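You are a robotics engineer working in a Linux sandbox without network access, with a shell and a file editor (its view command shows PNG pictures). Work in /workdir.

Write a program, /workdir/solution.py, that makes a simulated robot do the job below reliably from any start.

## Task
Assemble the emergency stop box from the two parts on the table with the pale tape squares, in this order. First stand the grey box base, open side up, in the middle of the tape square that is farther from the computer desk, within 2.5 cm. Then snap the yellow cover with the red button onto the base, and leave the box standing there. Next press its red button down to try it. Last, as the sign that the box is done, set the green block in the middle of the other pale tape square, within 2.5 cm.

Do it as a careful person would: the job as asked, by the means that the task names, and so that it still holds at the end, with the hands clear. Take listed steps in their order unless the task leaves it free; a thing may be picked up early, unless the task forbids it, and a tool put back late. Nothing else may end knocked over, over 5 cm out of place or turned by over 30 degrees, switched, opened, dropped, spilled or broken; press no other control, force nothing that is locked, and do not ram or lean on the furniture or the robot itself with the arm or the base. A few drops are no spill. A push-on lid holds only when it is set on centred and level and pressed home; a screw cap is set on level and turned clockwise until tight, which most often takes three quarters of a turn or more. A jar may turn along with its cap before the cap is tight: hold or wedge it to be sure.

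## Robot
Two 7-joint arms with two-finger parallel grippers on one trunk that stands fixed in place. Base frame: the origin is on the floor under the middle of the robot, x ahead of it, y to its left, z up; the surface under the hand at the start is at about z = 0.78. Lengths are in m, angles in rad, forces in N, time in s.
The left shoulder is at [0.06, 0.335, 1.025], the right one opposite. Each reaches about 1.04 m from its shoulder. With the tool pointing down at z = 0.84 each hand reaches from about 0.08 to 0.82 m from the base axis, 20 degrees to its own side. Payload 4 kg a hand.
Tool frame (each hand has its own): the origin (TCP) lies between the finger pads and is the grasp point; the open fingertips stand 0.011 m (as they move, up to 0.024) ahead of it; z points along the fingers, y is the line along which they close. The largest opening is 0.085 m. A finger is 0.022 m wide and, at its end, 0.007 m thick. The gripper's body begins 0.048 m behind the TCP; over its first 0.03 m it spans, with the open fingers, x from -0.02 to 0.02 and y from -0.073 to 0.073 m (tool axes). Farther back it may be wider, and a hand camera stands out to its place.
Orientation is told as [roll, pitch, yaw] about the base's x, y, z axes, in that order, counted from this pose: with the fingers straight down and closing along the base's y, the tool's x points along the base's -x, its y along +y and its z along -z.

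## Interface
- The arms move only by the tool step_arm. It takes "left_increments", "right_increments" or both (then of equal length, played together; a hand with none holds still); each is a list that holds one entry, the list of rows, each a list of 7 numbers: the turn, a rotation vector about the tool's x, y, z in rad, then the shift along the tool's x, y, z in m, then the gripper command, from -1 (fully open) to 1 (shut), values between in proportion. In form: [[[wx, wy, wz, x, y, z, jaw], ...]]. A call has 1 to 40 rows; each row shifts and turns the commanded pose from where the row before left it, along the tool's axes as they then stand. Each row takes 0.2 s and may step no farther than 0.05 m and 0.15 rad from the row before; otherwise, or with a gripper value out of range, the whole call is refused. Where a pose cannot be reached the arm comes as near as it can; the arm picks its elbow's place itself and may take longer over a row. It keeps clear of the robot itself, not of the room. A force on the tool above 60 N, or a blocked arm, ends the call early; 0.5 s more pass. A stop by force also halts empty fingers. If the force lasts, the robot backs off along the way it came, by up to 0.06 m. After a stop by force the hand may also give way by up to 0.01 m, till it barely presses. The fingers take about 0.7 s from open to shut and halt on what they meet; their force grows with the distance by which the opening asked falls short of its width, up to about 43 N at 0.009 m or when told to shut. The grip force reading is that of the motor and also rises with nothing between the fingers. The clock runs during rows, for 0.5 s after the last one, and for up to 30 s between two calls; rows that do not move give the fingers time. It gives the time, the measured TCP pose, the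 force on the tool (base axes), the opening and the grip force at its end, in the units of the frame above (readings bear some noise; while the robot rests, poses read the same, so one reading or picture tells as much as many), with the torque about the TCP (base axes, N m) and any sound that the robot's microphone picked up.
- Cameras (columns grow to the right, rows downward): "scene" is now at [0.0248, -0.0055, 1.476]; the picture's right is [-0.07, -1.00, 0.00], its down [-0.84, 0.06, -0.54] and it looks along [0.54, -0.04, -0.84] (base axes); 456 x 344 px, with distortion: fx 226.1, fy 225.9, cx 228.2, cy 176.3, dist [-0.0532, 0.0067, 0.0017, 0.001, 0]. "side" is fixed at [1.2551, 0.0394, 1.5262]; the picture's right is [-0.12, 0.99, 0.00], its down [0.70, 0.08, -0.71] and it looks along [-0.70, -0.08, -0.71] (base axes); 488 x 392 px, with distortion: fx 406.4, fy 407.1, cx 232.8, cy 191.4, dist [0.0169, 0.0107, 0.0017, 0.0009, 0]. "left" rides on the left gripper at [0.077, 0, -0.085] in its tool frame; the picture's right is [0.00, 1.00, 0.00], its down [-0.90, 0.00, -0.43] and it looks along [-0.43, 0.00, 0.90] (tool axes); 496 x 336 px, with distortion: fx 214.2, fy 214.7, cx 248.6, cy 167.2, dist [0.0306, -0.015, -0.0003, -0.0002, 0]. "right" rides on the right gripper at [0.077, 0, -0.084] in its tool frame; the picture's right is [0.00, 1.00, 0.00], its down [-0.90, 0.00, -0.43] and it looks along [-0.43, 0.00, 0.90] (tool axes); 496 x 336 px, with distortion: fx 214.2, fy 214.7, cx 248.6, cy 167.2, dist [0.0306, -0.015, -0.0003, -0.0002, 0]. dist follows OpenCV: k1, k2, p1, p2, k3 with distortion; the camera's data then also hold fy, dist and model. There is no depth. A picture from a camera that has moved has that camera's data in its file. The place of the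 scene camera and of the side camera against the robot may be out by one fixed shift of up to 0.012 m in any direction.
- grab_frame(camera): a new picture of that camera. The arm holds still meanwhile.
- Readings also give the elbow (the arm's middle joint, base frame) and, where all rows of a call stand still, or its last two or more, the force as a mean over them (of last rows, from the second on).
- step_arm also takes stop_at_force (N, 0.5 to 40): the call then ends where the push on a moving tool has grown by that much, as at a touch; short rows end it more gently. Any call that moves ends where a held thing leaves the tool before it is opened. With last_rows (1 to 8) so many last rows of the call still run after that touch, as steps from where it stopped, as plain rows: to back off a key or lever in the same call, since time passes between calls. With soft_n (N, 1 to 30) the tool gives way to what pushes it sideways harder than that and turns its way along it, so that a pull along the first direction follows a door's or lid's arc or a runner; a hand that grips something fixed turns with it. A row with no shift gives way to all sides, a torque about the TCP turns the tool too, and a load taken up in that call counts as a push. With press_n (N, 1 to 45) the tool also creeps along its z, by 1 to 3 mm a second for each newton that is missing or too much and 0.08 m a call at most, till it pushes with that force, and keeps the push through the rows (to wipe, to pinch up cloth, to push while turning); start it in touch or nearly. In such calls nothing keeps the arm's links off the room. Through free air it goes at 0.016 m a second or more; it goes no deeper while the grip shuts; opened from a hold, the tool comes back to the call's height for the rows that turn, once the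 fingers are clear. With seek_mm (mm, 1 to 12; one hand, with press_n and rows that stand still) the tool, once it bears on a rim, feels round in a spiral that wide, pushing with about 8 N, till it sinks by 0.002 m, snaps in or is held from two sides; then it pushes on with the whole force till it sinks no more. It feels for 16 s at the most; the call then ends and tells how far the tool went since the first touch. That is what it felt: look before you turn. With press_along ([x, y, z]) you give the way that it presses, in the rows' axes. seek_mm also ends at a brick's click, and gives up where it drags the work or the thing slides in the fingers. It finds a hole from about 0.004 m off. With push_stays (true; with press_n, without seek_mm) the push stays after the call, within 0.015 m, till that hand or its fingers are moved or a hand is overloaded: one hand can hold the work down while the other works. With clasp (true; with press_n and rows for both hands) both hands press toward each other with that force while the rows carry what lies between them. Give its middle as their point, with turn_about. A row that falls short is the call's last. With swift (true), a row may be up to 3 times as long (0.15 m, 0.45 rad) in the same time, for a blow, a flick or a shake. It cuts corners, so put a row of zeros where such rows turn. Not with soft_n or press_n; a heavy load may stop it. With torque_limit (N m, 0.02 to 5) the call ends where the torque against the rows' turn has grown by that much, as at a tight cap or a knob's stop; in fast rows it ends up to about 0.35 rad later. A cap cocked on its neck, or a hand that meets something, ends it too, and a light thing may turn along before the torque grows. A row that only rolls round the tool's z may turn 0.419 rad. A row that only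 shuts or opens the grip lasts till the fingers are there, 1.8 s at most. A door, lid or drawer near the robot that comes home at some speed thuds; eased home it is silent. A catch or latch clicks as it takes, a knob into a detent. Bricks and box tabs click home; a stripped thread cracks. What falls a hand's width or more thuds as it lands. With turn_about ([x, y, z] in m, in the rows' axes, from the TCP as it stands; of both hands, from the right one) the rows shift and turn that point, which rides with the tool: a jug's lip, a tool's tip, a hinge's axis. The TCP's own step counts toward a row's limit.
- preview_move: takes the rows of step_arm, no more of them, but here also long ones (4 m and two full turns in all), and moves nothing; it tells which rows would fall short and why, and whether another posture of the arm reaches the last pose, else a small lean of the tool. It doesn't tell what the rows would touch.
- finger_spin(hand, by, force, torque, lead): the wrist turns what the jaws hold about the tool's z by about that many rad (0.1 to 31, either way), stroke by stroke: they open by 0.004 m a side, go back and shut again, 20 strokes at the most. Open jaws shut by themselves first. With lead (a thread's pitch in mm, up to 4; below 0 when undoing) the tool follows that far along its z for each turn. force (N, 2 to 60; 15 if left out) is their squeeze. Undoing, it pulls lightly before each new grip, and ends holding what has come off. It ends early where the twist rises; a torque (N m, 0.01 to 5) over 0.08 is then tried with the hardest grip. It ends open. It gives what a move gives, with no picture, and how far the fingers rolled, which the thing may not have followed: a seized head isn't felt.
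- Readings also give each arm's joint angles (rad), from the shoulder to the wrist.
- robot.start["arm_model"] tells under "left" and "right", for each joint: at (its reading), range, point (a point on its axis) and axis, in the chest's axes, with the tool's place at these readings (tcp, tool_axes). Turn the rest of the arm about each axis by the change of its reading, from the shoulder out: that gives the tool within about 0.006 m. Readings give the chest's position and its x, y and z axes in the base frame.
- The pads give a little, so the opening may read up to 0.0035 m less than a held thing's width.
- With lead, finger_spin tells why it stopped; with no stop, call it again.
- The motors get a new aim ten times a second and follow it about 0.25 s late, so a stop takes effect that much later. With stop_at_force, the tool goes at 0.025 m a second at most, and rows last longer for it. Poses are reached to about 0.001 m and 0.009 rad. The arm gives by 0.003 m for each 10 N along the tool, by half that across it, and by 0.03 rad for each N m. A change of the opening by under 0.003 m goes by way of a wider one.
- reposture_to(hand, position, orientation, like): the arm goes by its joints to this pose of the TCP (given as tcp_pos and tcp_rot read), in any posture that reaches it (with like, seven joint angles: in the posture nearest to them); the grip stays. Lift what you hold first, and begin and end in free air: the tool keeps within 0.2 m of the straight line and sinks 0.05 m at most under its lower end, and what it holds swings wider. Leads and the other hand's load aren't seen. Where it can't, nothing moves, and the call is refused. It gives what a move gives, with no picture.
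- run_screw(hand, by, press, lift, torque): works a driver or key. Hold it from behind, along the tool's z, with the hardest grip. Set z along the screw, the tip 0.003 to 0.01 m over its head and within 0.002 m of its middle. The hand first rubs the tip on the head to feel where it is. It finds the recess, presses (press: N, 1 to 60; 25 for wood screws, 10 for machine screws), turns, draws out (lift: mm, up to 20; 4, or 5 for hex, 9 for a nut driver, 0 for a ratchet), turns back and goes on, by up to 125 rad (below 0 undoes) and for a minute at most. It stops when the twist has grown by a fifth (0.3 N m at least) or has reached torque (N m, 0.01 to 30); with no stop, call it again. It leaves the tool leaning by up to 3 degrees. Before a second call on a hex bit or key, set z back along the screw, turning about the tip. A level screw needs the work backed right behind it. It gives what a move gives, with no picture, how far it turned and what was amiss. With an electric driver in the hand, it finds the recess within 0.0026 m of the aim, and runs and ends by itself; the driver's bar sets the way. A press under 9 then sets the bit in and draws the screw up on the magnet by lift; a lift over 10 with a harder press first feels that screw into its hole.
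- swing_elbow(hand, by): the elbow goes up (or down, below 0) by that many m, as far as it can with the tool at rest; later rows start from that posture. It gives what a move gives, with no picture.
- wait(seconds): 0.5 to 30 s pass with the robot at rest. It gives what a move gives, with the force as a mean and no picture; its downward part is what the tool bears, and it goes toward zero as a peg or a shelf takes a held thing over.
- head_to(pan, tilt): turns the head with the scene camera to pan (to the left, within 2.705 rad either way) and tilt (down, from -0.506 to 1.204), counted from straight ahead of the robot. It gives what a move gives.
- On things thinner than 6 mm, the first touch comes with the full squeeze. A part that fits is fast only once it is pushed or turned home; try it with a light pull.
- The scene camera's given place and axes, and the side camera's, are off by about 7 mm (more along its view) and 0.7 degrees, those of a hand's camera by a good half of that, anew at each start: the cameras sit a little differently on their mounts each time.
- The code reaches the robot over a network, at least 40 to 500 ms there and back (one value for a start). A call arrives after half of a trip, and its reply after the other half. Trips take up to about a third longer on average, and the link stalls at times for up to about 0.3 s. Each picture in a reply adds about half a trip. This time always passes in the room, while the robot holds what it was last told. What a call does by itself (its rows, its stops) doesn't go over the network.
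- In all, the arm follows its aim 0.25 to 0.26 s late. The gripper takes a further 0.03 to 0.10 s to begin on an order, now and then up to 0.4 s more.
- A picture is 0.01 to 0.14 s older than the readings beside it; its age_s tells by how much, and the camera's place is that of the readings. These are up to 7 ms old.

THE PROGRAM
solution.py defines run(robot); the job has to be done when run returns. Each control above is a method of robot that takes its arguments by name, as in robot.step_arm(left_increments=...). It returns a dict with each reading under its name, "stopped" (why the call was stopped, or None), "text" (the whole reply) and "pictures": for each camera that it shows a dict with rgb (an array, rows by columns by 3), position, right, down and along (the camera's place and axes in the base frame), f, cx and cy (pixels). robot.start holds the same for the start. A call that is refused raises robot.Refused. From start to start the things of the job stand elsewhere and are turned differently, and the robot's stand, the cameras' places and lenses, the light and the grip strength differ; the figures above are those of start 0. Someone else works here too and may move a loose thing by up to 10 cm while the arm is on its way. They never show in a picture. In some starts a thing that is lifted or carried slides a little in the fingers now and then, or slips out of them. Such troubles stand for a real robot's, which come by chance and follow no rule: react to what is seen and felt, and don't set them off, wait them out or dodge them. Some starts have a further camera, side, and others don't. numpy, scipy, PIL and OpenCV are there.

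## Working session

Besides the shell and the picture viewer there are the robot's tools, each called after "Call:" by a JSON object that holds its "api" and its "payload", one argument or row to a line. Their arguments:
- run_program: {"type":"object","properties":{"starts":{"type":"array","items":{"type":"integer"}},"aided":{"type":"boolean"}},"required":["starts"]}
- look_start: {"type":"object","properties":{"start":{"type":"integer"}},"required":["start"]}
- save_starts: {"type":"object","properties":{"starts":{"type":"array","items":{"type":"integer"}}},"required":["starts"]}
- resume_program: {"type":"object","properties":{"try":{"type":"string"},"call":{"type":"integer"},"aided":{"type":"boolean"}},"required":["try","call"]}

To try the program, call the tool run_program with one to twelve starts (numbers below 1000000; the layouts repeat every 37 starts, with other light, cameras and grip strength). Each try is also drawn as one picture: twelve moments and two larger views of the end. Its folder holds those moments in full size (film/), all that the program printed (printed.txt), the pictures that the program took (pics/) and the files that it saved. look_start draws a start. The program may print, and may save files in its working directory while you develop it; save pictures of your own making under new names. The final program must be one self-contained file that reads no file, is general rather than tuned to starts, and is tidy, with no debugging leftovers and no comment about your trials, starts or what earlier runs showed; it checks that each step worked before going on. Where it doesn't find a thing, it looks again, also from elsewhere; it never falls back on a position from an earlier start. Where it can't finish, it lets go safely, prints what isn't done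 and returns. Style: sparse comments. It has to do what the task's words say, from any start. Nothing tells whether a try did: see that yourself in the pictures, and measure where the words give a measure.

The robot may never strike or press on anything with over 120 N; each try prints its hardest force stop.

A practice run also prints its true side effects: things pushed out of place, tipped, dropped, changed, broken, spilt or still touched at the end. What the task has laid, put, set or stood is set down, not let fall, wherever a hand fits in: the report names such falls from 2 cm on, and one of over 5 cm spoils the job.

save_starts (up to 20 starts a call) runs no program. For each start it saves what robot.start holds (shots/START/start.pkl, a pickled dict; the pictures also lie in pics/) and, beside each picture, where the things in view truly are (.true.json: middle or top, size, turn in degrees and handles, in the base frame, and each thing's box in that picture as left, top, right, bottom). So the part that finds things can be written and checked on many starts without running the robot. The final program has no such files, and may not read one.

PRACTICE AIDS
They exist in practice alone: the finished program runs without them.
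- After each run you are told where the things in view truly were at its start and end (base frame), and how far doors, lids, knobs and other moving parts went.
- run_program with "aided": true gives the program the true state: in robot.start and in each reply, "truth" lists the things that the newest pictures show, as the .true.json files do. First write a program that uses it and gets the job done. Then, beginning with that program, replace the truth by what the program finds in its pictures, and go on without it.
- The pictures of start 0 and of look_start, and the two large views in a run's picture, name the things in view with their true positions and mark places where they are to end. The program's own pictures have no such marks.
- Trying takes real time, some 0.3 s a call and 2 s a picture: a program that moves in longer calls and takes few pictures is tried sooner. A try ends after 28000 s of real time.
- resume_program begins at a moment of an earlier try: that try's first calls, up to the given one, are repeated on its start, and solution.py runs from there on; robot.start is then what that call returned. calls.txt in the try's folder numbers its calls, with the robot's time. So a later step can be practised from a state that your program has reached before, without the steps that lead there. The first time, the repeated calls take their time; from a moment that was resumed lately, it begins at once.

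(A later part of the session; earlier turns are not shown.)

```bash
cd /workdir; sed -n 1,400p src/b_job.py
```

```text
# Moving. A stance is the tool's x, y, z, the way that its camera side faces, and its lean that way.

class Mishap(Exception):
    """Something went wrong that another try may mend."""


def tool_poses(stances):
    x, y, z, facing, lean = np.atleast_2d(stances).T
    cf, sf, cl, sl, zero = np.cos(facing), np.sin(facing), np.cos(lean), np.sin(lean), 0 * x
    return np.moveaxis([[cl * cf, sf, sl * cf, x], [cl * sf, -cf, sl * sf, y],
                        [sl, zero, -cl, z], [zero, zero, zero, zero + 1]], 2, 0)


def stance_of(tool):
    facing = np.arctan2(tool[..., 0, 1], -tool[..., 1, 1])
    lean = np.arctan2(tool[..., 0, 2] * np.cos(facing) + tool[..., 1, 2] * np.sin(facing), -tool[..., 2, 2])
    return np.stack([tool[..., 0, 3], tool[..., 1, 3], tool[..., 2, 3], facing, lean], -1)


def raised(stance, by):
    return stance + np.array([0, 0, by, 0, 0])


def hovering(stance):
    """Above and a little behind a stance, clear of the low things and with a good view of its place."""
    x, y, z, facing, lean = np.moveaxis(stance, -1, 0)
    return np.stack([x - 0.05 * np.cos(facing), y - 0.05 * np.sin(facing),
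                     np.maximum(z + 0.03, TABLE + 0.135), facing, lean], -1)


def between(start, end, step, turn=0.11):
    change = np.subtract(end, start)
    count = max(np.linalg.norm(change[:3]) / step, np.linalg.norm(change[3:]) / turn, 1)
    return np.linspace(start, end, int(np.ceil(count)) + 1)


def swept(spheres, stances):
    poses = tool_poses(stances)
    centres = np.einsum("nij,mj->nmi", poses[:, :3, :3], spheres[:, :3]) + poses[:, None, :3, 3]
    return np.c_[centres.reshape(-1, 3), np.tile(spheres[:, 3], len(poses))]


def footprint(shape, pose):
    a, b, _ = shape.solids[0]
    points = np.array([(x, y, 0.004) for x in np.linspace(-a, a, 4) for y in np.linspace(-b, b, 5)])
    return np.c_[apply(pose, points), np.full(len(points), 0.004)]


@dataclass
class Grip:
    shape: Shape
    hold: np.ndarray  # the thing's pose in the tool's frame
    widths: tuple
    opening: float
    cost: float

    @property
    def by_sides(self):
        return self.opening == WIDE_OPEN

    def stance(self, pose):
        return stance_of(pose @ np.linalg.inv(self.hold))


def grips(shape):
    def grip(turn, lean, back, height, widths, opening, cost, side=0.0):
        spot = height * UP - back * heading(turn) + side * heading(turn + np.pi / 2)
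        return Grip(shape, np.linalg.inv(tool_poses([*spot, turn, lean])[0]), widths, opening, cost)

    lengthwise, crosswise = (np.pi / 2, -np.pi / 2), (0, np.pi)
    if shape is BLOCK:
        return [grip(turn + skew, lean, 0.005 * lean, 0.029, (0.03, 0.052), 0.07, 6 * abs(skew) + 2 * abs(lean - 0.5))
                for turn in lengthwise + crosswise for skew in (0, -0.2, 0.2, -0.4, 0.4)
                for lean in (0.1, 0.3, 0.5, 0.7, 0.85, 1.0, 1.15)]
    if shape is BASE:
        by_sides = [grip(turn, lean, back, 0.023, (0.071, 0.081), WIDE_OPEN, 3 * abs(lean - 0.5) + 60 * (back - 0.01))
                    for turn in lengthwise for back in (0.01, 0.02, 0.03) for lean in (0.35, 0.5, 0.6, 0.7, 0.8, 0.95)
                    if lean < 0.75 or back > 0.015]
        by_arch = [grip(turn, lean, 0.024 * np.sin(lean) - 0.004, 0.05, (-0.001, 0.012), 0.03, 5 + abs(lean - 0.5), side)
                   for turn in crosswise for side in (-0.047, 0.047) for lean in (0.3, 0.5, 0.7, 0.9)]
        return by_sides + by_arch
    foot = RIM if shape is BOX else 0.0
    by_sides = [grip(turn, lean, 0.019, foot + 0.035, (0.071, 0.081), WIDE_OPEN, 8 * (lean - 0.5))
                for turn in lengthwise for lean in (0.5, 0.6, 0.7)]
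    by_button = [grip(turn, lean, 0.0, foot + 0.076, (0.028, 0.045), 0.07, 8 + abs(lean - 0.5))
                 for turn in np.arange(8) * np.pi / 4 for lean in (0.5, 0.7, 0.9)]
    return by_sides + by_button


class Link:
    """The robot's controls, its newest readings and the sounds that it has heard."""

    def __init__(self, robot):
        self.robot, self.reading, self.sounds = robot, robot.start, ""

    def call(self, control, **arguments):
        self.reading = getattr(self.robot, control)(**arguments)
        self.sounds += f" {self.reading.get('heard') or ''}"
        return self.reading

    def picture(self, camera):
        self.call("wait", seconds=0.5)
        return self.robot.grab_frame(camera=camera)["pictures"][camera]


class Hand:
    UPPER_ARM, FOREARM, WRIST = 0.421, 0.314, 0.31
    ELBOW_UP = [-0.2, 0.3, 0.1, 1.4, 0.0, 1.45, 0.33]

    def __init__(self, link, name):
        self.link, self.name = link, name
        self.side = 1 if name == "left" else -1
        self.shoulder = np.array([0.06, 0.335 * self.side, 1.025])
        self.parking = np.array([0.48, 0.46 * self.side, 1.08, 0, 0])
        picture = link.reading["pictures"][name]
        camera = frame(picture["position"], np.c_[picture["right"], picture["down"], picture["along"]])
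        self.mount = np.linalg.inv(self.tool) @ camera
        self.calibrated, self.jaw, self.grip = False, -1.0, None
        self.stuck, self.missed = False, []

    def read(self, what):
        return self.link.reading[f"{self.name}_{what}"]

    @property
    def tool(self):
        return frame(self.read("tcp_pos"), Rotation.from_euler("xyz", self.read("tcp_rot")).as_matrix() @ FINGERS_DOWN)

    @property
    def stance(self):
        stance = stance_of(self.tool)
        winding = -0.3 * self.side * self.read("joint angles")[6]
        stance[3] = wrap(stance[3] - winding) + winding
        return stance

    @property
    def cramped(self):
        angles = np.array(self.read("joint angles"))
        return self.stuck or angles[[1, 5]].min() < 0 or abs(angles[[0, 2, 4]]).max() > 2

    @property
    def opening(self):
        return self.read("width")

    @property
    def load_pose(self):
        return self.tool @ self.grip.hold

    def spheres(self):
        spheres = hand_spheres(self.opening)
        return np.vstack([spheres, footprint(self.grip.shape, self.grip.hold)]) if self.grip else spheres

    def strain(self, stances, limit=0.724):
        """How awkward each stance is for the arm; infinite where it is out of reach."""
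        poses = tool_poses(stances)
        wrist = poses[:, :3, 3] - self.WRIST * poses[:, :3, 2] - self.shoulder
        reach, bearing = np.linalg.norm(wrist, axis=1), np.arctan2(wrist[:, 1], wrist[:, 0])
        rise = np.arcsin(wrist[:, 2] / reach) + np.arccos(np.minimum(
            (self.UPPER_ARM ** 2 + reach ** 2 - self.FOREARM ** 2) / (2 * self.UPPER_ARM * reach), 1))
        elbow = self.UPPER_ARM * np.c_[np.cos(rise) * np.cos(bearing), np.cos(rise) * np.sin(bearing), np.sin(rise)]
        bend = np.arccos(np.clip(((wrist - elbow) * poses[:, :3, 2]).sum(1) / self.FOREARM, -1, 1))
        turn = abs(np.atleast_2d(stances)[:, 3] - bearing)
        excess = [(reach - 0.67) / 0.03, (turn - 1.0) / 0.8, (0.4 - bend) / 0.22, (rise - 1.15) / 0.2]
        beyond = (reach > limit) | (turn > 2.2) | (bend > 1.9) | (rise > 1.5)
        missed = sum(np.linalg.norm((np.atleast_2d(stances) - stance) / (0.06, 0.06, 0.06, 0.4, 0.15), axis=1) < 1
                     for stance in self.missed)
        return np.where(beyond, np.inf, (np.maximum(excess, 0) ** 2).sum(0) + 3 * missed)

    def play(self, rows, touch=None):
        options = {"stop_at_force": touch} if touch else {}
        stopped = self.link.call("step_arm", **{f"{self.name}_increments": [rows]}, **options)["stopped"]
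        if stopped and not (touch and "as much as was asked" in stopped):
            raise Mishap(stopped)
        return bool(stopped)

    def rows_to(self, stance, step):
        poses = tool_poses(between(self.stance, stance, step))
        roll = Rotation.from_matrix(poses[0, :3, :3].T @ self.tool[:3, :3]).as_rotvec()
        fading = np.maximum(1 - np.arange(len(poses)) * 0.03 / max(np.linalg.norm(roll), 0.03), 0)
        poses[:, :3, :3] = poses[:, :3, :3] @ Rotation.from_rotvec(np.outer(fading, roll)).as_matrix()
        steps = np.linalg.inv(poses[:-1]) @ poses[1:]
        turns = Rotation.from_matrix(steps[:, :3, :3]).as_rotvec()
        return np.c_[turns, steps[:, :3, 3], np.full(len(steps), self.jaw)].tolist()

    def move(self, stance, step=0.04, touch=None):
        """Go in a straight line. With touch (N), tell whether a push of that size ended the move."""
        for _ in range(5):
            rows = self.rows_to(stance, step)
            if self.play(rows[:40], touch):
                return True
            if len(rows) <= 40:
                break
        return False

    def travel(self, stance):
        preview = self.link.robot.preview_move(**{f"{self.name}_increments": [self.rows_to(stance, 0.045)[:40]]})
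        if "would fall short" not in preview["text"]:
            self.move(stance, 0.018 if self.grip else 0.04)
        self.confirm(stance, 0.015, 0.08)

    def is_at(self, stance, distance, angle):
        return alike(tool_poses(stance)[0], self.tool, distance, angle)

    def settle(self, stance):
        for _ in range(3):
            if not self.is_at(stance, 0.0012, 0.01):
                self.move(stance, 0.015)
        self.confirm(stance, 0.003, 0.02)

    def confirm(self, stance, distance, angle):
        if not self.is_at(stance, distance, angle):
            self.stuck = True
            self.missed.append(stance)
            raise Mishap(f"the {self.name} hand falls short of its place")

    def reposture(self):
        self.move(raised(self.stance, max(self.parking[2] - self.stance[2], 0)))
        self.stuck, tool = False, tool_poses(self.parking)[0]
        self.link.call("reposture_to", hand=self.name, position=tool[:3, 3].tolist(), like=self.ELBOW_UP,
                       orientation=Rotation.from_matrix(tool[:3, :3] @ FINGERS_DOWN).as_euler("xyz").tolist())

    def set_jaw(self, opening):
        jaw = 1 - 2 * opening / WIDE_OPEN
        if jaw != self.jaw:
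            self.jaw = jaw
            self.play([[0, 0, 0, 0, 0, 0, jaw]])

    def lower(self):
        """Down until the load stands."""
        self.move(raised(self.stance, TABLE - 0.012 - self.load_pose[2, 3]), 0.0025, touch=2.5)
        self.ease_off()

    def draw_back(self):
        self.set_jaw(min(self.opening + 0.022, WIDE_OPEN))
        clear = hovering(self.stance)
        self.move(raised(self.stance, 0.025), 0.015)
        self.move(clear, 0.025)
        self.set_jaw(WIDE_OPEN)

    def ease_off(self):
        for _ in range(5):
            push = self.link.call("wait", seconds=0.5)[f"{self.name}_wrist_force"][2]
            if push < 2:
                return
            self.move(raised(self.stance, min(push / 2000, 0.008)))

    def look(self):
        return View(self.link.picture(self.name), self)


class Table:
    """What is known to stand on the table, and ways to move among it."""

    def __init__(self, hands):
        self.hands, self.things, self.squares = hands, {}, []
        self.clutter = np.ones(table_grid(0.01).shape[:2])

    def gap(self, spheres, without=()):
        centres, gaps = spheres[:, :3], []
        for shape, pose in self.things.items():
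            if shape not in without:
                local = abs(apply(np.linalg.inv(pose), centres))
                gaps += [np.linalg.norm(np.maximum(local - solid, 0), axis=1) for solid in shape.solids]
        cells = (centres[:, :2] - (AREA[0], AREA[2])).T / 0.01
        gaps.append(np.hypot(ndimage.map_coordinates(self.clutter, cells, order=1, mode="nearest"),
                             np.maximum(centres[:, 2] - TABLE - 0.1, 0)))
        return float((np.min(gaps, axis=0) - spheres[:, 3]).min())

    def is_free(self, shape, pose, without=()):
        return self.gap(footprint(shape, pose), (shape, *without)) > 0.003

    def route(self, hand, end):
        """The lowest and shortest free way to a stance, as its corners."""
        start, spheres = hand.stance, hand.spheres()
        needed = min(0.015, self.gap(swept(spheres, [start, end])) - 0.002)
        floor = max(start[2], end[2]) if hand.grip else min(start[2], end[2])
        detours = [np.zeros(3)] + [reach * heading(angle) for reach in (0.07, 0.14, 0.22) for angle in np.arange(8) * np.pi / 4]
        ways = []
        for lift in (0, 0.026, 0.045, 0.09, 0.15, 0.22):
            first, last = (raised(stance, max(floor + lift - stance[2], 0)) for stance in (start, end))
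            for detour in detours:
                corners = [start, first, *([(first + last) / 2 + np.r_[detour, 0, 0]] if detour.any() else []), last, end]
                length = np.linalg.norm(np.diff(corners, axis=0)[:, :3], axis=1).sum()
                ways.append((length + 0.2 * np.linalg.norm(detour) + (5 * lift if hand.grip else 0), corners))
        for _, corners in sorted(ways, key=lambda way: way[0]):
            legs = [(a, b) for a, b in zip(corners, corners[1:]) if abs(b - a).max() > 1e-4]
            stances = np.vstack([end] + [between(a, b, 0.012, 0.08) for a, b in legs])
            reachable = np.isfinite(hand.strain(stances, 0.731)) | ~np.isfinite(hand.strain(start, 0.731))
            if reachable.all() and self.gap(swept(spheres, stances)) >= needed:
                return [b for _, b in legs]
        raise Mishap(f"no free way for the {hand.name} hand")

    def effort(self, hand, grip, pose, without=()):
        """How hard it is to take or leave a thing there; infinite where it can't be done."""
        stance = grip.stance(pose)
        strain = hand.strain([stance, hovering(stance)]).max()
        if not np.isfinite(strain):
            return np.inf
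        gap = self.gap(swept(hand_spheres(grip.opening), between(hovering(stance), stance, 0.015)), (grip.shape, *without))
        return strain + (max(0.02 - gap, 0) / 0.01) ** 2 if gap > 0.001 else np.inf

    def best_goal(self, hand, grip, goals, without=()):
        """Of the goals, given as (pose, cost), the easiest one and its whole cost."""
        if not goals:
            return None, np.inf
        stances = grip.stance(np.array([pose for pose, _ in goals]))
        least = np.maximum(hand.strain(stances), hand.strain(hovering(stances))) + [cost for _, cost in goals]
        best, total = None, np.inf
        for number in np.argsort(least):
            pose, cost = goals[number]
            if least[number] >= total:
                break
            cost += self.effort(hand, grip, pose, without)
            if cost < total and self.is_free(grip.shape, pose, without):
                best, total = pose, cost
        return best, total

    def plan(self, shape, goals, onto=()):
        """The hand, grip and goal with which a thing is moved most easily, or None."""
        pose = self.things[shape]
        options = [(grip.cost + self.effort(hand, grip, pose), hand, grip) for hand in self.hands for grip in grips(shape)
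                   if not (is_perched(pose) if grip.by_sides else onto)]
        best, total = None, np.inf
        for cost, hand, grip in sorted(options, key=lambda option: option[0]):
            if cost >= total:
                break
            goal, rest = self.best_goal(hand, grip, goals, onto)
            if cost + rest < total:
                best, total = (hand, grip, goal), cost + rest
        return best

    def seating_cost(self, base):
        """How hard it is to set the cover on a base that stands there."""
        return min(grip.cost + self.effort(hand, grip, base @ frame(RIM * UP), (BASE,))
                   for hand in self.hands for grip in grips(COVER) if grip.by_sides)

    def free_places(self, shape, near):
        """Goals away from the squares and from other things, where either hand can take a thing again."""
        goals = []
        for x, y in itertools.product(np.arange(0.52, 0.73, 0.04), np.arange(-0.2, 0.21, 0.04)):
            gap = self.gap(np.array([[x, y, TABLE, np.hypot(*shape.solids[0][:2])]]), (shape,))
            if gap > 0.02 and all(apart((x, y), square) > 0.11 for square in self.squares):
                cost = 8 * apart((x, y), (0.6, 0)) + 3 * apart((x, y), near) + 40 * max(0.07 - gap, 0)
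                goals += [(on_table(x, y, yaw), cost + 3 * np.cos(yaw) ** 2) for yaw in np.arange(16) * np.pi / 8]
        return goals


class Job:
    SURVEYS = ([(0.58, 0.2, 1.08, 0, 0.42), (0.68, 0.17, 1.08, 0, 0.75)],
               [(0.5, 0.1, 1.08, -0.5, 0.3), (0.72, 0.34, 1.08, -0.6, 0.6)])

    def __init__(self, robot):
        self.link = Link(robot)
        self.hands = [Hand(self.link, "left"), Hand(self.link, "right")]
        self.table = Table(self.hands)
        self.things = self.table.things
        self.views = [View(robot.start["pictures"][hand.name], hand) for hand in self.hands]
        self.parts, self.lost, self.desk = [BASE, COVER], True, None

    # Getting about

    def go(self, hand, stance):
        for corner in self.table.route(hand, np.array(stance, float)):
            hand.travel(corner)

    def park(self, hand):
        if not hand.cramped and not hand.is_at(hand.parking, 0.02, 0.1):
            self.go(hand, hand.parking)
        if hand.cramped:
            hand.reposture()

    def reach(self, hand, stance, opening=WIDE_OPEN):
        self.park(self.hands[1 - self.hands.index(hand)])
        if hand.cramped:
            hand.reposture()
        hand.set_jaw(opening)
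        self.go(hand, stance)

    def viewpoints(self, hand, point, distance):
        """Stances from which the hand's camera looks down at a point, the easiest first."""
        stances = np.array([(0, 0, 0, facing, lean) for facing in np.arange(-2, 2.1, 0.2) for lean in (0.3, 0.45, 0.6, 0.8)])
        stances[:, :3] = point - tool_poses(stances)[:, :3, :3] @ apply(hand.mount, distance * UP)
        costs = hand.strain(stances) + 4 * abs(stances[:, 4] - 0.45) + 0.1 * abs(stances[:, 3])
        return [stances[n] for n in np.argsort(costs)
                if costs[n] < 3 and self.table.gap(swept(hand_spheres(WIDE_OPEN), stances[n])) > 0.02]

    def look_at(self, point):
        for hand in sorted(self.hands, key=lambda hand: apart(hand.shoulder, point)):
            for stance in self.viewpoints(hand, point, 0.24)[:1]:
                self.reach(hand, stance)
                return hand.look()
        raise Mishap("no place to look from")

    # Finding things

    def find_desk(self):
        for pans in ((0.75, -0.75), (0.3, -0.3, 1.2, -1.2)):
            screens = []
            for pan in pans:
                self.link.call("head_to", pan=pan, tilt=0.55)
                screens += find_screens(self.link.picture("scene"))
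```

```bash
cd /workdir; sed -n 400,730p src/b_job.py
```

```text
                screens += find_screens(self.link.picture("scene"))
            self.link.call("head_to", pan=0, tilt=0.85)
            if screens:
                return max(screens, key=lambda screen: screen[0])[1]
            for hand in self.hands:
                self.park(hand)
        raise Mishap("the computer desk is not in sight")

    def survey(self):
        if self.desk is None:
            self.desk = self.find_desk()
        views = [] if self.table.squares else self.views
        for spots in self.SURVEYS:
            for hand, spot in itertools.product(self.hands, spots):
                self.reach(hand, np.multiply(spot, (1, hand.side, 1, hand.side, 1)))
                views.append(hand.look())
            found = {shape: pose for shape in (*self.parts, BLOCK, TOWER) if (pose := find(views, shape)) is not None}
            squares = self.table.squares or find_squares(views)
            if len(squares) == 2 and all(shape in found for shape in (*self.parts, BLOCK)):
                break
        self.things.update(found)
        self.table.clutter = find_clutter(views, list(self.things.items()))
        missing = [shape.name for shape in self.parts if shape not in self.things] + ["tape squares"] * (len(squares) < 2)
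        if missing:
            raise Mishap("not found: " + ", ".join(missing))
        self.table.squares = sorted(squares, key=lambda square: -apart(square, self.desk))
        self.lost = False

    def measure(self, view, shape):
        """Find a thing anew near where it was; gives its pose and the sighting of its screw holes."""
        before = self.things[shape]
        pose = find([view], shape, before[:3, 3], 0.14)
        if pose is None:
            self.lost = True
            raise Mishap(f"the {shape.name} is not where it was")
        pose = on_table(*pose[:2, 3], yaw_of(before) + wrap(yaw_of(pose) - yaw_of(before), shape.period))
        fine, sighting = fit_standing(view, shape, pose) if shape.marks is not None else (None, None)
        pose = pose if fine is None else fine
        if shape is COVER and apart(pose[:3, 3], self.things[BASE][:3, 3]) < 0.12:
            pose = fit_perched(view, shape, pose)
        self.things[shape] = pose
        self.notice_moves(view)
        return self.things[shape], sighting

    def notice_moves(self, view):
        for shape, pose in self.things.items():
            if view.overlap(shape, pose)[2] > 0.8 and match([view], shape, pose) < 0.35:
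                moved = find([view], shape, pose[:3, 3], 0.14)
                self.things[shape] = pose if moved is None else moved

    def calibrate(self, hand):
        """Find where the camera truly sits, from three looks at one of the parts."""
        choices = []
        for shape in self.parts:
            point = apply(self.things[shape], shape.marks.mean(0))
            near, far = self.viewpoints(hand, point, 0.22), self.viewpoints(hand, point, 0.29)
            if near and far:
                first, last = (min(near, key=lambda stance: round(abs(stance[3] - far[0][3] - turn), 2)) for turn in (-0.6, 0.6))
                choices.append((last[3] - first[3] - apart(point, hand.shoulder), shape, [first, far[0], last]))
        _, shape, stances = max(choices, key=lambda choice: choice[0], default=(0, None, []))
        sightings = []
        for stance in stances:
            self.reach(hand, stance)
            sightings.append(self.measure(hand.look(), shape)[1])
        sightings = [sighting for sighting in sightings if sighting]
        if len(sightings) > 1:
            mount, error = fit_mount(hand.mount, self.things[shape], sightings)
            if error < 0.5 and np.linalg.norm((mount - hand.mount)[:3, 3]) < 0.025:
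                hand.mount, hand.calibrated = mount, True
                self.measure(sightings[-1][0], shape)

    def refine_square(self, number, views):
        for square in find_squares([view for view in views if view.hand.calibrated]):
            if apart(square, self.table.squares[number]) < 0.045:
                self.table.squares[number] = square

    # Handling things

    def pick(self, shape, goals, onto=()):
        """Take hold of a thing and lift it a little; gives the hand and the goal, or None if no hand can do it."""
        for _ in range(4):
            plan = self.table.plan(shape, goals, onto)
            if plan is None:
                return None
            hand, grip, goal = plan
            planned = self.things[shape]
            self.reach(hand, hovering(grip.stance(planned)), grip.opening)
            pose, _ = self.measure(hand.look(), shape)
            if alike(pose, planned, 0.012, 0.12) and np.isfinite(self.table.effort(hand, grip, pose)):
                break
        else:
            raise Mishap(f"the {shape.name} does not keep its place")
        stance = grip.stance(pose)
        hand.settle(hovering(stance))
        if hand.move(stance, 0.005, touch=3):
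            raise Mishap(f"the fingers met something on their way to the {shape.name}")
        hand.settle(stance)
        if match([hand.look()], shape, pose) < 0.55:
            raise Mishap(f"the {shape.name} is not between the fingers")
        hand.set_jaw(0)
        if not grip.widths[0] < hand.opening < grip.widths[1]:
            raise Mishap(f"the fingers did not close on the {shape.name}")
        hand.grip = grip
        del self.things[shape]
        self.lift(hand, is_perched(pose))
        return hand, goal

    def lift(self, hand, off_base):
        height = RIM + OVER_SEAT if off_base else CARRY
        hand.move(raised(hand.stance, TABLE + height - hand.load_pose[2, 3]), 0.005)

    def inspect(self, hand):
        """See how the load now sits in the fingers."""
        grip, view = hand.grip, hand.look()
        hold = fit_held(view, grip.shape, grip.hold)
        if hold is None or not grip.widths[0] < hand.opening < grip.widths[1]:
            raise Mishap(f"the {grip.shape.name} is not held as it should be")
        grip.hold = hold
        return view

    def has_snapped(self, hand):
        return hand.grip.shape is COVER and "snap" in self.link.sounds

    def release(self, hand):
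        shape, pose = hand.grip.shape, grounded(hand.load_pose)
        if self.has_snapped(hand):
            shape, pose, self.parts = BOX, self.things.pop(BASE), [BOX]
        self.things[shape], hand.grip = pose, None
        hand.draw_back()
        self.measure(hand.look(), shape)

    def place(self, hand, goal):
        grip = hand.grip
        self.go(hand, raised(grip.stance(goal), CARRY))
        self.notice_moves(self.inspect(hand))
        if self.table.gap(footprint(grip.shape, goal)) < 0:
            raise Mishap(f"something has come into the way of the {grip.shape.name}")
        hand.settle(raised(grip.stance(goal), CARRY))
        hand.lower()
        self.release(hand)

    def shift(self, shape, goals):
        taken = self.pick(shape, goals)
        if taken:
            self.place(*taken)
        return bool(taken)

    def set_aside(self, shape):
        return self.shift(shape, self.table.free_places(shape, self.things[shape][:3, 3]))

    def make_way(self, shape, target):
        """No hand can take the thing to the target: move what hinders, or the thing to a handier place."""
        here = self.things[shape][:3, 3]
        loose = [other for other in (BLOCK, COVER, BASE) if other in self.things and other is not shape
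                 and not (other is BASE and self.stands_in(BASE, 0, 0.02))]
        at_target = [other for other in loose if apart(self.things[other][:3, 3], target) < 0.13]
        at_hand = [other for other in loose if apart(self.things[other][:3, 3], here) < 0.16]
        if not any(self.set_aside(thing) for thing in at_target + [shape] + at_hand):
            self.lost = True
            raise Mishap(f"no hand can move the {shape.name}")

    def put_down(self, hand):
        grip = hand.grip
        hold = fit_held(hand.look(), grip.shape, grip.hold)
        if hold is None:
            return
        grip.hold = hold
        below = grounded(hand.load_pose)
        if not self.table.is_free(grip.shape, below):
            goal, _ = self.table.best_goal(hand, grip, self.table.free_places(grip.shape, below[:3, 3]))
            with suppress(Mishap):
                if goal is not None:
                    self.lift(hand, self.table.gap(footprint(grip.shape, below)) < -0.003)
                    self.go(hand, raised(grip.stance(goal), CARRY))
        hand.lower()

    def recover(self):
        """Set down what is held, and take the hands out of the way of things."""
        for hand in self.hands:
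            if hand.grip:
                if hand.opening > hand.grip.widths[0] and not self.has_snapped(hand):
                    self.put_down(hand)
                self.release(hand)
            elif hand.stance[2] < TABLE + 0.125:
                hand.draw_back()

    # The steps. Each gives True once it is seen to be done, and is called again otherwise.

    def stands_in(self, shape, number, within=0.01):
        return apart(self.things[shape][:3, 3], self.table.squares[number]) < within

    def prepare(self):
        for hand in self.hands:
            for _ in range(3):
                if not hand.calibrated:
                    self.calibrate(hand)
        for number in (0, 1):
            self.refine_square(number, self.views)
        return True

    def stand_base(self):
        if self.stands_in(BASE, 0) and np.isfinite(self.table.seating_cost(self.things[BASE])):
            return True
        x, y, _ = self.table.squares[0]
        poses = [on_table(x, y, yaw) for yaw in np.arange(48) * np.pi / 24]
        if not self.shift(BASE, [(pose, 1.5 * self.table.seating_cost(pose)) for pose in poses]):
            self.make_way(BASE, (x, y))
        return False

    def snap_cover(self):
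        if BOX in self.things:
            return True
        if is_perched(self.things[COVER]) and self.set_aside(COVER) or not self.stand_base():
            return False
        self.link.sounds = ""
        seats = [(self.things[BASE] @ twist([0, 0, RIM, 0, 0, turn]), 0) for turn in (0, np.pi)]
        taken = self.pick(COVER, seats, (BASE,))
        if not taken:
            self.make_way(COVER, self.table.squares[0])
            return False
        hand, seat = taken
        first_hold = hand.grip.hold
        for offset in (0, 0.0025, -0.0025):
            seat = self.sight_base(hand, seat, first_hold)
            if self.push_home(hand, seat @ frame((0, offset, 0))):
                self.release(hand)
                return True
        raise Mishap("the cover does not snap in")

    def sight_base(self, hand, seat, first_hold):
        """With the cover in hand beside the base, find exactly where it has to go."""
        behind = frame(-0.04 * heading(hand.grip.stance(seat)[3])) @ seat
        sides = [behind @ frame((side, 0, height - RIM)) for side in (-0.115, 0.115) for height in (CARRY, 0.045)]
        beside, _ = self.table.best_goal(hand, hand.grip, [
            (pose, 5 * apart(pose[:3, 3], hand.stance) + 50 * (pose[2, 3] - TABLE)) for pose in sides])
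        if beside is None:
            raise Mishap("no room beside the base")
        self.go(hand, hand.grip.stance(beside))
        view = self.inspect(hand)
        if np.linalg.norm((hand.grip.hold - first_hold)[:3, 3]) > 0.009:
            raise Mishap("the cover has slid in the fingers")
        base, _ = self.measure(view, BASE)
        if not self.stands_in(BASE, 0, 0.013):
            raise Mishap("the base has left its square")
        return on_table(*base[:2, 3], yaw_of(seat) + wrap(yaw_of(base) - yaw_of(seat), np.pi)) @ frame(RIM * UP)

    def push_home(self, hand, seat):
        hand.move(raised(hand.stance, TABLE + 0.046 - hand.load_pose[2, 3]), 0.012)
        hand.move(raised(hand.grip.stance(seat), OVER_SEAT), 0.015)
        self.inspect(hand)
        stance = hand.grip.stance(seat)
        hand.settle(raised(stance, OVER_SEAT))
        hand.move(raised(stance, 0.005), 0.003, touch=6)
        if hand.stance[2] < stance[2] + 0.009:
            for force in (12, 20):
                if not self.has_snapped(hand):
                    hand.move(raised(hand.stance, -0.022), 0.0015, touch=force)
        hand.ease_off()
        if not self.has_snapped(hand):
            self.lift(hand, True)
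        return self.has_snapped(hand)

    def try_button(self):
        view = self.look_at(self.things[BOX][:3, 3] + 0.06 * UP)
        hand, (box, _) = view.hand, self.measure(view, BOX)
        stances = np.array([(0, 0, 0, hand.stance[3], lean) for lean in (0.3, 0.4, 0.5, 0.6, 0.7, 0.8)])
        stances[:, :3] = box[:3, 3] + BUTTON_TOP * UP - tool_poses(stances)[:, :3, :3] @ (-0.006, 0, 0.024)
        stance = stances[np.argmin(hand.strain(stances) + stances[:, 4])]
        self.go(hand, raised(stance, 0.04))
        hand.set_jaw(0)
        hand.settle(raised(stance, 0.025))
        self.link.sounds = ""
        for force in (12, 20):
            if "click" not in self.link.sounds:
                hand.move(raised(stance, -0.02), 0.0015, touch=force)
        hand.move(raised(stance, 0.04), 0.01)
        if "click" not in self.link.sounds:
            raise Mishap("the button did not click")
        return True

    def keep_box(self):
        self.measure(self.look_at(self.things[BOX][:3, 3] + 0.06 * UP), BOX)
        return self.stands_in(BOX, 0, 0.016) or self.bring(BOX, self.table.squares[0])

    def set_block(self):
        if BLOCK not in self.things:
            self.lost = True
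            raise Mishap("the green block is not in sight")
        view = self.look_at(np.r_[self.table.squares[1][:2], TABLE + 0.06])
        self.notice_moves(view)
        self.refine_square(1, [view])
        self.bring(BLOCK, self.table.squares[1])
        return self.stands_in(BLOCK, 1)

    def bring(self, shape, square):
        if not self.shift(shape, [(on_table(*square[:2], yaw), 0) for yaw in np.arange(24) * np.pi / 12]):
            self.make_way(shape, square)
        return False

    def withdraw(self):
        for hand in self.hands:
            self.park(hand)
        return True

    def persist(self, step):
        for _ in range(12):
            try:
                self.recover()
                if self.lost and step != self.withdraw:
                    self.survey()
                if step():
                    return True
            except (Mishap, self.link.robot.Refused) as mishap:
                print(f"Trying again: {mishap}")
        return False


def run(robot):
    job = Job(robot)
    steps = [("find the parts and the tape squares", job.prepare),
             ("stand the base in its square", job.stand_base),
             ("snap the cover onto the base", job.snap_cover),
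             ("press the red button", job.try_button),
             ("leave the box in its square", job.keep_box),
             ("set the green block in its square", job.set_block),
             ("see that the box is still in its square", job.keep_box)]
    while steps and job.persist(steps[0][1]):
        steps.pop(0)
    job.persist(job.withdraw)
    print("Not done: " + "; ".join(name for name, _ in steps) if steps else "The job is done.")
```

```bash
cd /workdir; ls runs/017_start97; grep -v "^ *[0-9.]* step_arm" runs/017_start97/log.txt | cut -c1-200 | head -120; cat dev/tp.py; cat dev/off.py
```

```text
calls.txt
film
film.png
log.txt
pics
printed.txt
solution.py
views.pkl
   2.8 find_screens (np.float64(297.3705882352941), array([0.706, 0.783, 1.03 ]))
   6.0 find_screens
   7.7 route right 1 [ 0.48 -0.46  1.08  0.    0.  ]
  14.1 park right [-0.552, 0.33, -0.36, 1.368, 0.112, 1.464, 0.194]
  14.1 set_jaw left 0.085 0.0853
  14.1 route left 1 [0.58 0.2  1.08 0.   0.42]
  21.6 park right [-0.552, 0.33, -0.36, 1.368, 0.113, 1.463, 0.195]
  21.6 set_jaw left 0.085 0.0853
  21.6 route left 1 [0.68 0.17 1.08 0.   0.75]
  24.3 route left 1 [0.48 0.46 1.08 0.   0.  ]
  26.9 park left [-0.222, 0.305, 0.119, 1.382, -0.037, 1.449, 0.342]
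  26.9 set_jaw right 0.085 0.0852
  26.9 route right 1 [ 0.58 -0.2   1.08 -0.    0.42]
  29.9 park left [-0.22, 0.307, 0.119, 1.381, -0.033, 1.45, 0.339]
  29.9 set_jaw right 0.085 0.0852
  29.9 route right 1 [ 0.68 -0.17  1.08 -0.    0.75]
  32.6 find base #3 (array([ 3. , 13. , -0.6]), 'tilt', 0, [0.642, 0.097, 0.802]) 0.8
  32.6 find cover #3 (array([1.5, 0. , 1.5]), 'tilt', 0, [0.67, -0.22, 0.803]) 0.81
  32.6 find green block #3 (array([10., 14., -4.]), 'tilt', 0, [0.975, 0.154, 0.797]) 0.7
  32.6 find tower #3 (array([-4. ,  4. ,  6.7]), 'tilt', 0, [0.967, 0.241, 0.937]) 0.83
  32.6 find_squares [ 0.827 -0.149 -0.03 ] [0.669 0.158 0.   ]
  32.6 route right 1 [ 0.48 -0.46  1.08  0.    0.  ]
  45.8 park right [-0.6, 0.333, -0.433, 1.37, 0.136, 1.463, 0.169]
  45.8 set_jaw left 0.085 0.0853
  45.8 route left 1 [ 0.617  0.128  0.909 -0.6    0.45 ]
  49.5 find base #4 (array([ 4.5,  5. , -1.5]), 'tilt', 0, [0.642, 0.097, 0.802]) 0.91
  49.5 fit_standing base (array([ 4.1,  3.9, -0.6]), 'tilt', 0, [0.642, 0.097, 0.802]) 4
  49.5 park right [-0.597, 0.337, -0.433, 1.367, 0.14, 1.466, 0.166]
  49.5 set_jaw left 0.085 0.0853
  49.5 route left 1 [ 0.611  0.109  0.979 -0.     0.45 ]
  53.3 find base #5 (array([1.5, 7. , 0.2]), 'tilt', 0, [0.642, 0.097, 0.802]) 0.93
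  53.3 fit_standing base (array([ 1.5,  5.5, -0.7]), 'tilt', 0, [0.642, 0.097, 0.802]) 4
  53.3 park right [-0.595, 0.337, -0.433, 1.367, 0.14, 1.466, 0.166]
  53.3 set_jaw left 0.085 0.0853
  53.3 route left 1 [0.618 0.09  0.909 0.6   0.45 ]
  56.9 find base #6 (array([-2. ,  6. , -2.3]), 'tilt', 0, [0.642, 0.097, 0.802]) 0.91
  56.9 fit_standing base (array([-2.3,  5.5, -0.5]), 'tilt', 0, [0.642, 0.097, 0.802]) 4
  56.9 fit_mount [ 5.696  0.5   -6.767] 0.11
  56.9 find base #6 (array([-0.5,  0. , -0. ]), 'tilt', 0, [0.642, 0.097, 0.802]) 0.95
  56.9 fit_standing base (array([-0.3,  0. , -0.5]), 'tilt', 0, [0.642, 0.097, 0.802]) 4
  56.9 route left 1 [0.48 0.46 1.08 0.   0.  ]
  61.1 park left [-0.009, 0.305, 0.419, 1.405, -0.127, 1.454, 0.422]
  61.1 set_jaw right 0.085 0.0852
  61.1 route right 1 [ 0.644 -0.202  0.932 -0.6    0.45 ]
  64.7 find cover #7 (array([3. , 0. , 1.1]), 'tilt', 0, [0.67, -0.22, 0.803]) 0.87
  64.7 fit_standing cover (array([ 2.6, -0.7,  0.2]), 'tilt', 0, [0.67, -0.22, 0.803]) 4
  64.7 park left [-0.007, 0.307, 0.419, 1.403, -0.126, 1.454, 0.421]
  64.7 set_jaw right 0.085 0.0852
  64.7 route right 1 [ 0.638 -0.22   1.002 -0.     0.45 ]
  68.4 find cover #8 (array([3.5, 1.5, 0.8]), 'tilt', 0, [0.67, -0.22, 0.803]) 0.89
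  68.4 fit_standing cover (array([3.2, 1.3, 0.2]), 'tilt', 0, [0.67, -0.22, 0.803]) 4
  68.4 park left [-0.007, 0.305, 0.419, 1.405, -0.126, 1.454, 0.421]
  68.4 set_jaw right 0.085 0.0852
  68.4 route right 1 [ 0.645 -0.239  0.932  0.6    0.45 ]
  72.0 find cover #9 (array([1. , 2. , 0.8]), 'tilt', 0, [0.67, -0.22, 0.803]) 0.86
  72.0 fit_standing cover (array([1.7, 2.3, 0.2]), 'tilt', 0, [0.67, -0.22, 0.803]) 4
  72.0 fit_mount [-0.12   1.429 12.444] 0.09
  72.0 find cover #9 (array([ 0. , -0.5,  0. ]), 'tilt', 0, [0.67, -0.22, 0.803]) 0.94
  72.0 fit_standing cover (array([-0.1,  0.1,  0.2]), 'tilt', 0, [0.67, -0.22, 0.803]) 4
  72.0 find_squares [ 0.827 -0.159 -0.03 ] [0.668 0.147 0.   ]
  72.0 find_squares [ 0.827 -0.159 -0.03 ] [0.668 0.147 0.   ]
  72.0 plan base right [0.64  0.087 0.803 1.387 0.5  ] [ 0.817 -0.159  0.803  0.     0.5  ] 0.0
  72.0 park left [-0.007, 0.305, 0.419, 1.405, -0.126, 1.454, 0.421]
  72.0 set_jaw right 0.085 0.0852
  72.0 route right 1 [0.631 0.038 0.915 1.387 0.5  ]
  80.5 find base #10 (array([ 0. ,  0. , -0.6]), 'tilt', 0, [0.642, 0.097, 0.802]) 0.95
  80.5 fit_standing base (array([-0.1,  0. , -0.3]), 'tilt', 0, [0.642, 0.097, 0.802]) 4
  87.3    move right 3 False [0.641 0.088 0.802 1.391 0.501] err [ 0.001  0.001 -0.001  0.     0.001] F [0.2, 0.7, 0.0] q [0.096, 1.19, -0.89, 1.127, 0.586, 0.756, 0.611] None
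  89.2 preclose base #11 0.92
  90.8 set_jaw right 0 0.076
  92.2 route right 2 [ 0.817 -0.159  0.821  0.     0.5  ] [[ 0.817 -0.159  0.822  0.     0.5  ]
 [ 0.817 -0.159  0.821  0.     0.5  ]]
  98.0 fit_held base #12 slid [-0.5  0.  30. ] [0. 0. 0.] (array([ -0.4, -14.7,  -5.4]), 'tilt', 0, [0.841, -0.145, 0.802]) 0.66
  98.0 PRINT Trying again: the base is not held as it should be
 100.2 set_jaw right 0.0648 0.065
 101.3    move right None False [ 0.816 -0.161  0.843  0.     0.503] err [-0.001 -0.002 -0.006  0.009 -0.001] F [-0.1, 0.0, 0.0] q [0.201, 0.993, -0.159, 1.059, 0.435, 0.642, -0.545] None
 103.8 set_jaw right 0.085 0.0849
 104.9 find base #13 (array([-0.5,  0. , -0.1]), 'tilt', 0, [0.841, -0.145, 0.802]) 0.93
 104.9 fit_standing base (array([-0.2, -0.2,  0. ]), 'tilt', 0, [0.841, -0.145, 0.802]) 4
 104.9 plan base right [ 0.831 -0.146  0.803  0.087  0.5  ] [ 0.817 -0.159  0.803  0.     0.5  ] 0.0
 104.9 park left [-0.007, 0.305, 0.419, 1.405, -0.126, 1.454, 0.421]
 104.9 set_jaw right 0.085 0.0849
 104.9 route right 1 [ 0.781 -0.15   0.915  0.087  0.5  ]
 108.2 find base #14 (array([-0.5,  0. , -0.1]), 'tilt', 0, [0.841, -0.145, 0.802]) 0.93
 108.2 fit_standing base (array([ 0., -0., -0.]), 'tilt', 0, [0.841, -0.145, 0.802]) 4
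 114.2    move right 3 False [ 0.832 -0.146  0.804  0.09   0.501] err [ 0.001 -0.     0.001  0.003  0.001] F [0.1, -1.0, 0.2] q [0.188, 1.086, -0.188, 0.988, 0.415, 0.611, -0.431] None
 116.0 preclose base #15 0.91
 117.7 set_jaw right 0 0.0761
 119.0 route right 2 [ 0.817 -0.159  0.821  0.     0.5  ] [[ 0.83  -0.146  0.821  0.092  0.501]
 [ 0.817 -0.159  0.821  0.     0.5  ]]
 122.0 fit_held base #16 slid [ 0.5 -0.1  1.4] [ 0.002 -0.002  0.003] (array([-0.2,  0.7, -0.2]), 'tilt', 1, [0.829, -0.159, 0.82]) 0.91
 125.7    move right 2.5 True [ 0.815 -0.16   0.804 -0.002  0.501] err [-0.001 -0.001  0.012  0.     0.   ] F [0.6, 0.1, -0.6] q [0.227, 1.042, -0.105, 1.08, 0.414, 0.572, -0.557] None
 126.7 lower -0.0002
 127.9 set_jaw right 0.085 0.085
 130.3 set_jaw right 0.085 0.085
 131.4 find base #17 (array([-0.5,  0.5,  0. ]), 'tilt', 0, [0.826, -0.161, 0.802]) 0.93
 131.4 fit_standing base (array([-0.4,  0.3, -0.2]), 'tilt', 0, [0.826, -0.161, 0.802]) 4
 131.4 plan cover right [ 0.67  -0.239  0.815  1.574  0.5  ] [ 0.807 -0.161  0.834 -0.004  0.5  ] 0.0
 131.4 park left [-0.007, 0.305, 0.417, 1.405, -0.126, 1.454, 0.421]
 131.4 set_jaw right 0.085 0.085
 131.4 route right 1 [ 0.67  -0.289  0.915  1.574  0.5  ]
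 136.9 find cover #18 (array([ 0. , -0.5,  0.8]), 'tilt', 0, [0.67, -0.22, 0.803]) 0.94
 136.9 fit_standing cover (array([ 0. , -0.1,  0.2]), 'tilt', 0, [0.67, -0.22, 0.803]) 4
 144.0    move right 3 False [ 0.669 -0.239  0.813  1.571  0.499] err [-0.001 -0.    -0.002 -0.003 -0.001] F [0.0, -0.9, -0.4] q [-0.487, 1.199, -0.979, 1.15, 0.443, 1.068, 1.339] None
 145.8 preclose cover #19 0.8
 147.4 set_jaw right 0 0.0759
 148.9 route right 3 [ 0.766 -0.275  0.833 -0.004  0.5  ] [[ 0.671 -0.24   0.833  1.58   0.499]
 [ 0.669 -0.307  0.833  0.788  0.5  ]
 [ 0.766 -0.275  0.833 -0.004  0.5  ]]
 155.9 fit_held cover #20 slid [ 0.5 -0.   1. ] [-0.001  0.001 -0.003] (array([-0.1, -0.4, -0.2]), 'tilt', 0, [0.785, -0.276, 0.818]) 0.79
 155.9 find base #20 (array([-0.5,  9.5, -2. ]), 'tilt', 0, [0.826, -0.161, 0.802]) 0.76
 155.9 fit_standing base None None
 162.0 fit_held cover #21 slid [-0. -0. -0.] [ 0.    -0.002 -0.   ] (array([0.2, 0.5, 0.3]), 'tilt', 0, [0.825, -0.149, 0.865]) 0.79
 166.1    move right 6 False [ 0.806 -0.152  0.839 -0.04   0.499] err [ 0.001 -0.001 -0.001 -0.003 -0.003] F [-0.1, -0.1, -0.6] q [0.335, 0.979, 0.082, 1.086, 0.176, 0.614, -0.464] None
 169.1    move right 12 True [ 0.806 -0.152  0.835 -0.041  0.508] err [-0.    -0.     0.018 -0.001  0.009] F [0.5, -0.7, 0.9] q [0.335, 0.979, 0.084, 1.103, 0.175, 0.586, -0.468] snap
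 170.1 push_home True
 171.1 set_jaw right 0.085 0.085
 173.2 set_jaw right 0.085 0.085
 174.3 find box #22 (array([-0.5,  1. ,  0. ]), 'tilt', 0, [0.825, -0.154, 0.802]) 0.83
 174.3 fit_standing box (array([-0.3,  0.6, -0.2]), 'tilt', 0, [0.825, -0.154, 0.802]) 4
import sys,json,pickle,time
sys.path[:0]=['dev']
from prog import *
np.set_printoptions(precision=2,suppress=True,linewidth=170)
L=json.load(open('dev/layouts.json'))
class R: start=pickle.load(open('shots/0/start.pkl','rb'))
J=Job(R);T=J.table
def P(v):return on_table(v[0],v[1],np.radians(v[2]))
def show(p,sh):
    if p is None:return 'NONE'
    h,g,goal=p;s=g.stance(T.things[sh]);e=g.stance(goal)
    return f"{h.name[0]} c{g.cost:.1f} az{s[3]:.1f} l{s[4]:.2f} e{T.effort(h,g,T.things[sh]):.1f}>az{e[3]:.1f} e{T.effort(h,g,goal,(BASE,)):.1f}"
if __name__=='__main__':
  for s,o in L.items():
    T.things.clear();T.things.update({BASE:P(o['base']),COVER:P(o['cover']),BLOCK:P(o['block'])})
    if apart(o['tower'],o['block'])>0.085 and apart(o['tower'],o['base'])>0.11:T.things[TOWER]=P(o['tower'])
    T.squares=[o['box_sq'],o['block_sq']];t0=time.time();out=[]
    x,y,_=o['box_sq']
    for k in range(2):
        goals=[(p,1.5*T.seating_cost(p)) for p in [on_table(x,y,yaw) for yaw in np.arange(48)*np.pi/24]]
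        p=T.plan(BASE,goals)
        if p: out.append(show(p,BASE));T.things[BASE]=p[2];break
        p=T.plan(BASE,T.free_places(BASE,T.things[BASE][:3,3]));out.append('via '+show(p,BASE))
        if p:T.things[BASE]=p[2];out.append(str(p[2][:2,3]))
    p=T.plan(COVER,[(T.things[BASE]@twist([0,0,RIM,0,0,t]),0) for t in(0,np.pi)],(BASE,));out.append('| '+show(p,COVER))
    T.things[BOX]=T.things.pop(BASE);del T.things[COVER]
    p=T.plan(BLOCK,[(on_table(*o['block_sq'][:2],yaw),0) for yaw in np.arange(24)*np.pi/12]);out.append('| '+show(p,BLOCK))
    print(s,*out,round(time.time()-t0,1))
import pickle,sys,glob,json,numpy as np,cv2
sys.path.insert(0,'/workdir/dev')
exec(open('/workdir/src/a_vision.py').read())
np.set_printoptions(precision=3,suppress=True,linewidth=200)
LAY=json.load(open('/workdir/dev/layouts.json'))
class H: pass
def mks(vs,f=None,pert=None):
    hs={};out=[]
    for v in vs:
        h=hs.setdefault(v['hand'],H());h.tool=v['tool'];h.mount=v['mount']@(twist(pert[v['hand']]) if pert else np.eye(4));h.opening=v['opening'];h.calibrated=v['calibrated']
        p=v['picture']
        if f: p=dict(p,rgb=f(p['rgb']))
        out.append(View(p,h))
    return out
def mk(v,f=None):
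    h=H();h.tool=v['tool'];h.mount=v['mount'];h.opening=v['opening'];h.calibrated=v['calibrated']
    p=v['picture']
    if f: p=dict(p,rgb=f(p['rgb']))
    return View(p,h)
def load(d): return pickle.load(open(f'/workdir/runs/{d}/views.pkl','rb'))
def runs():
    seen={}
    for d in sorted(glob.glob('/workdir/runs/*_start*/views.pkl')):
        n=d.split('/')[-2]; seen[int(n.split('start')[1])]=n
    return seen
```

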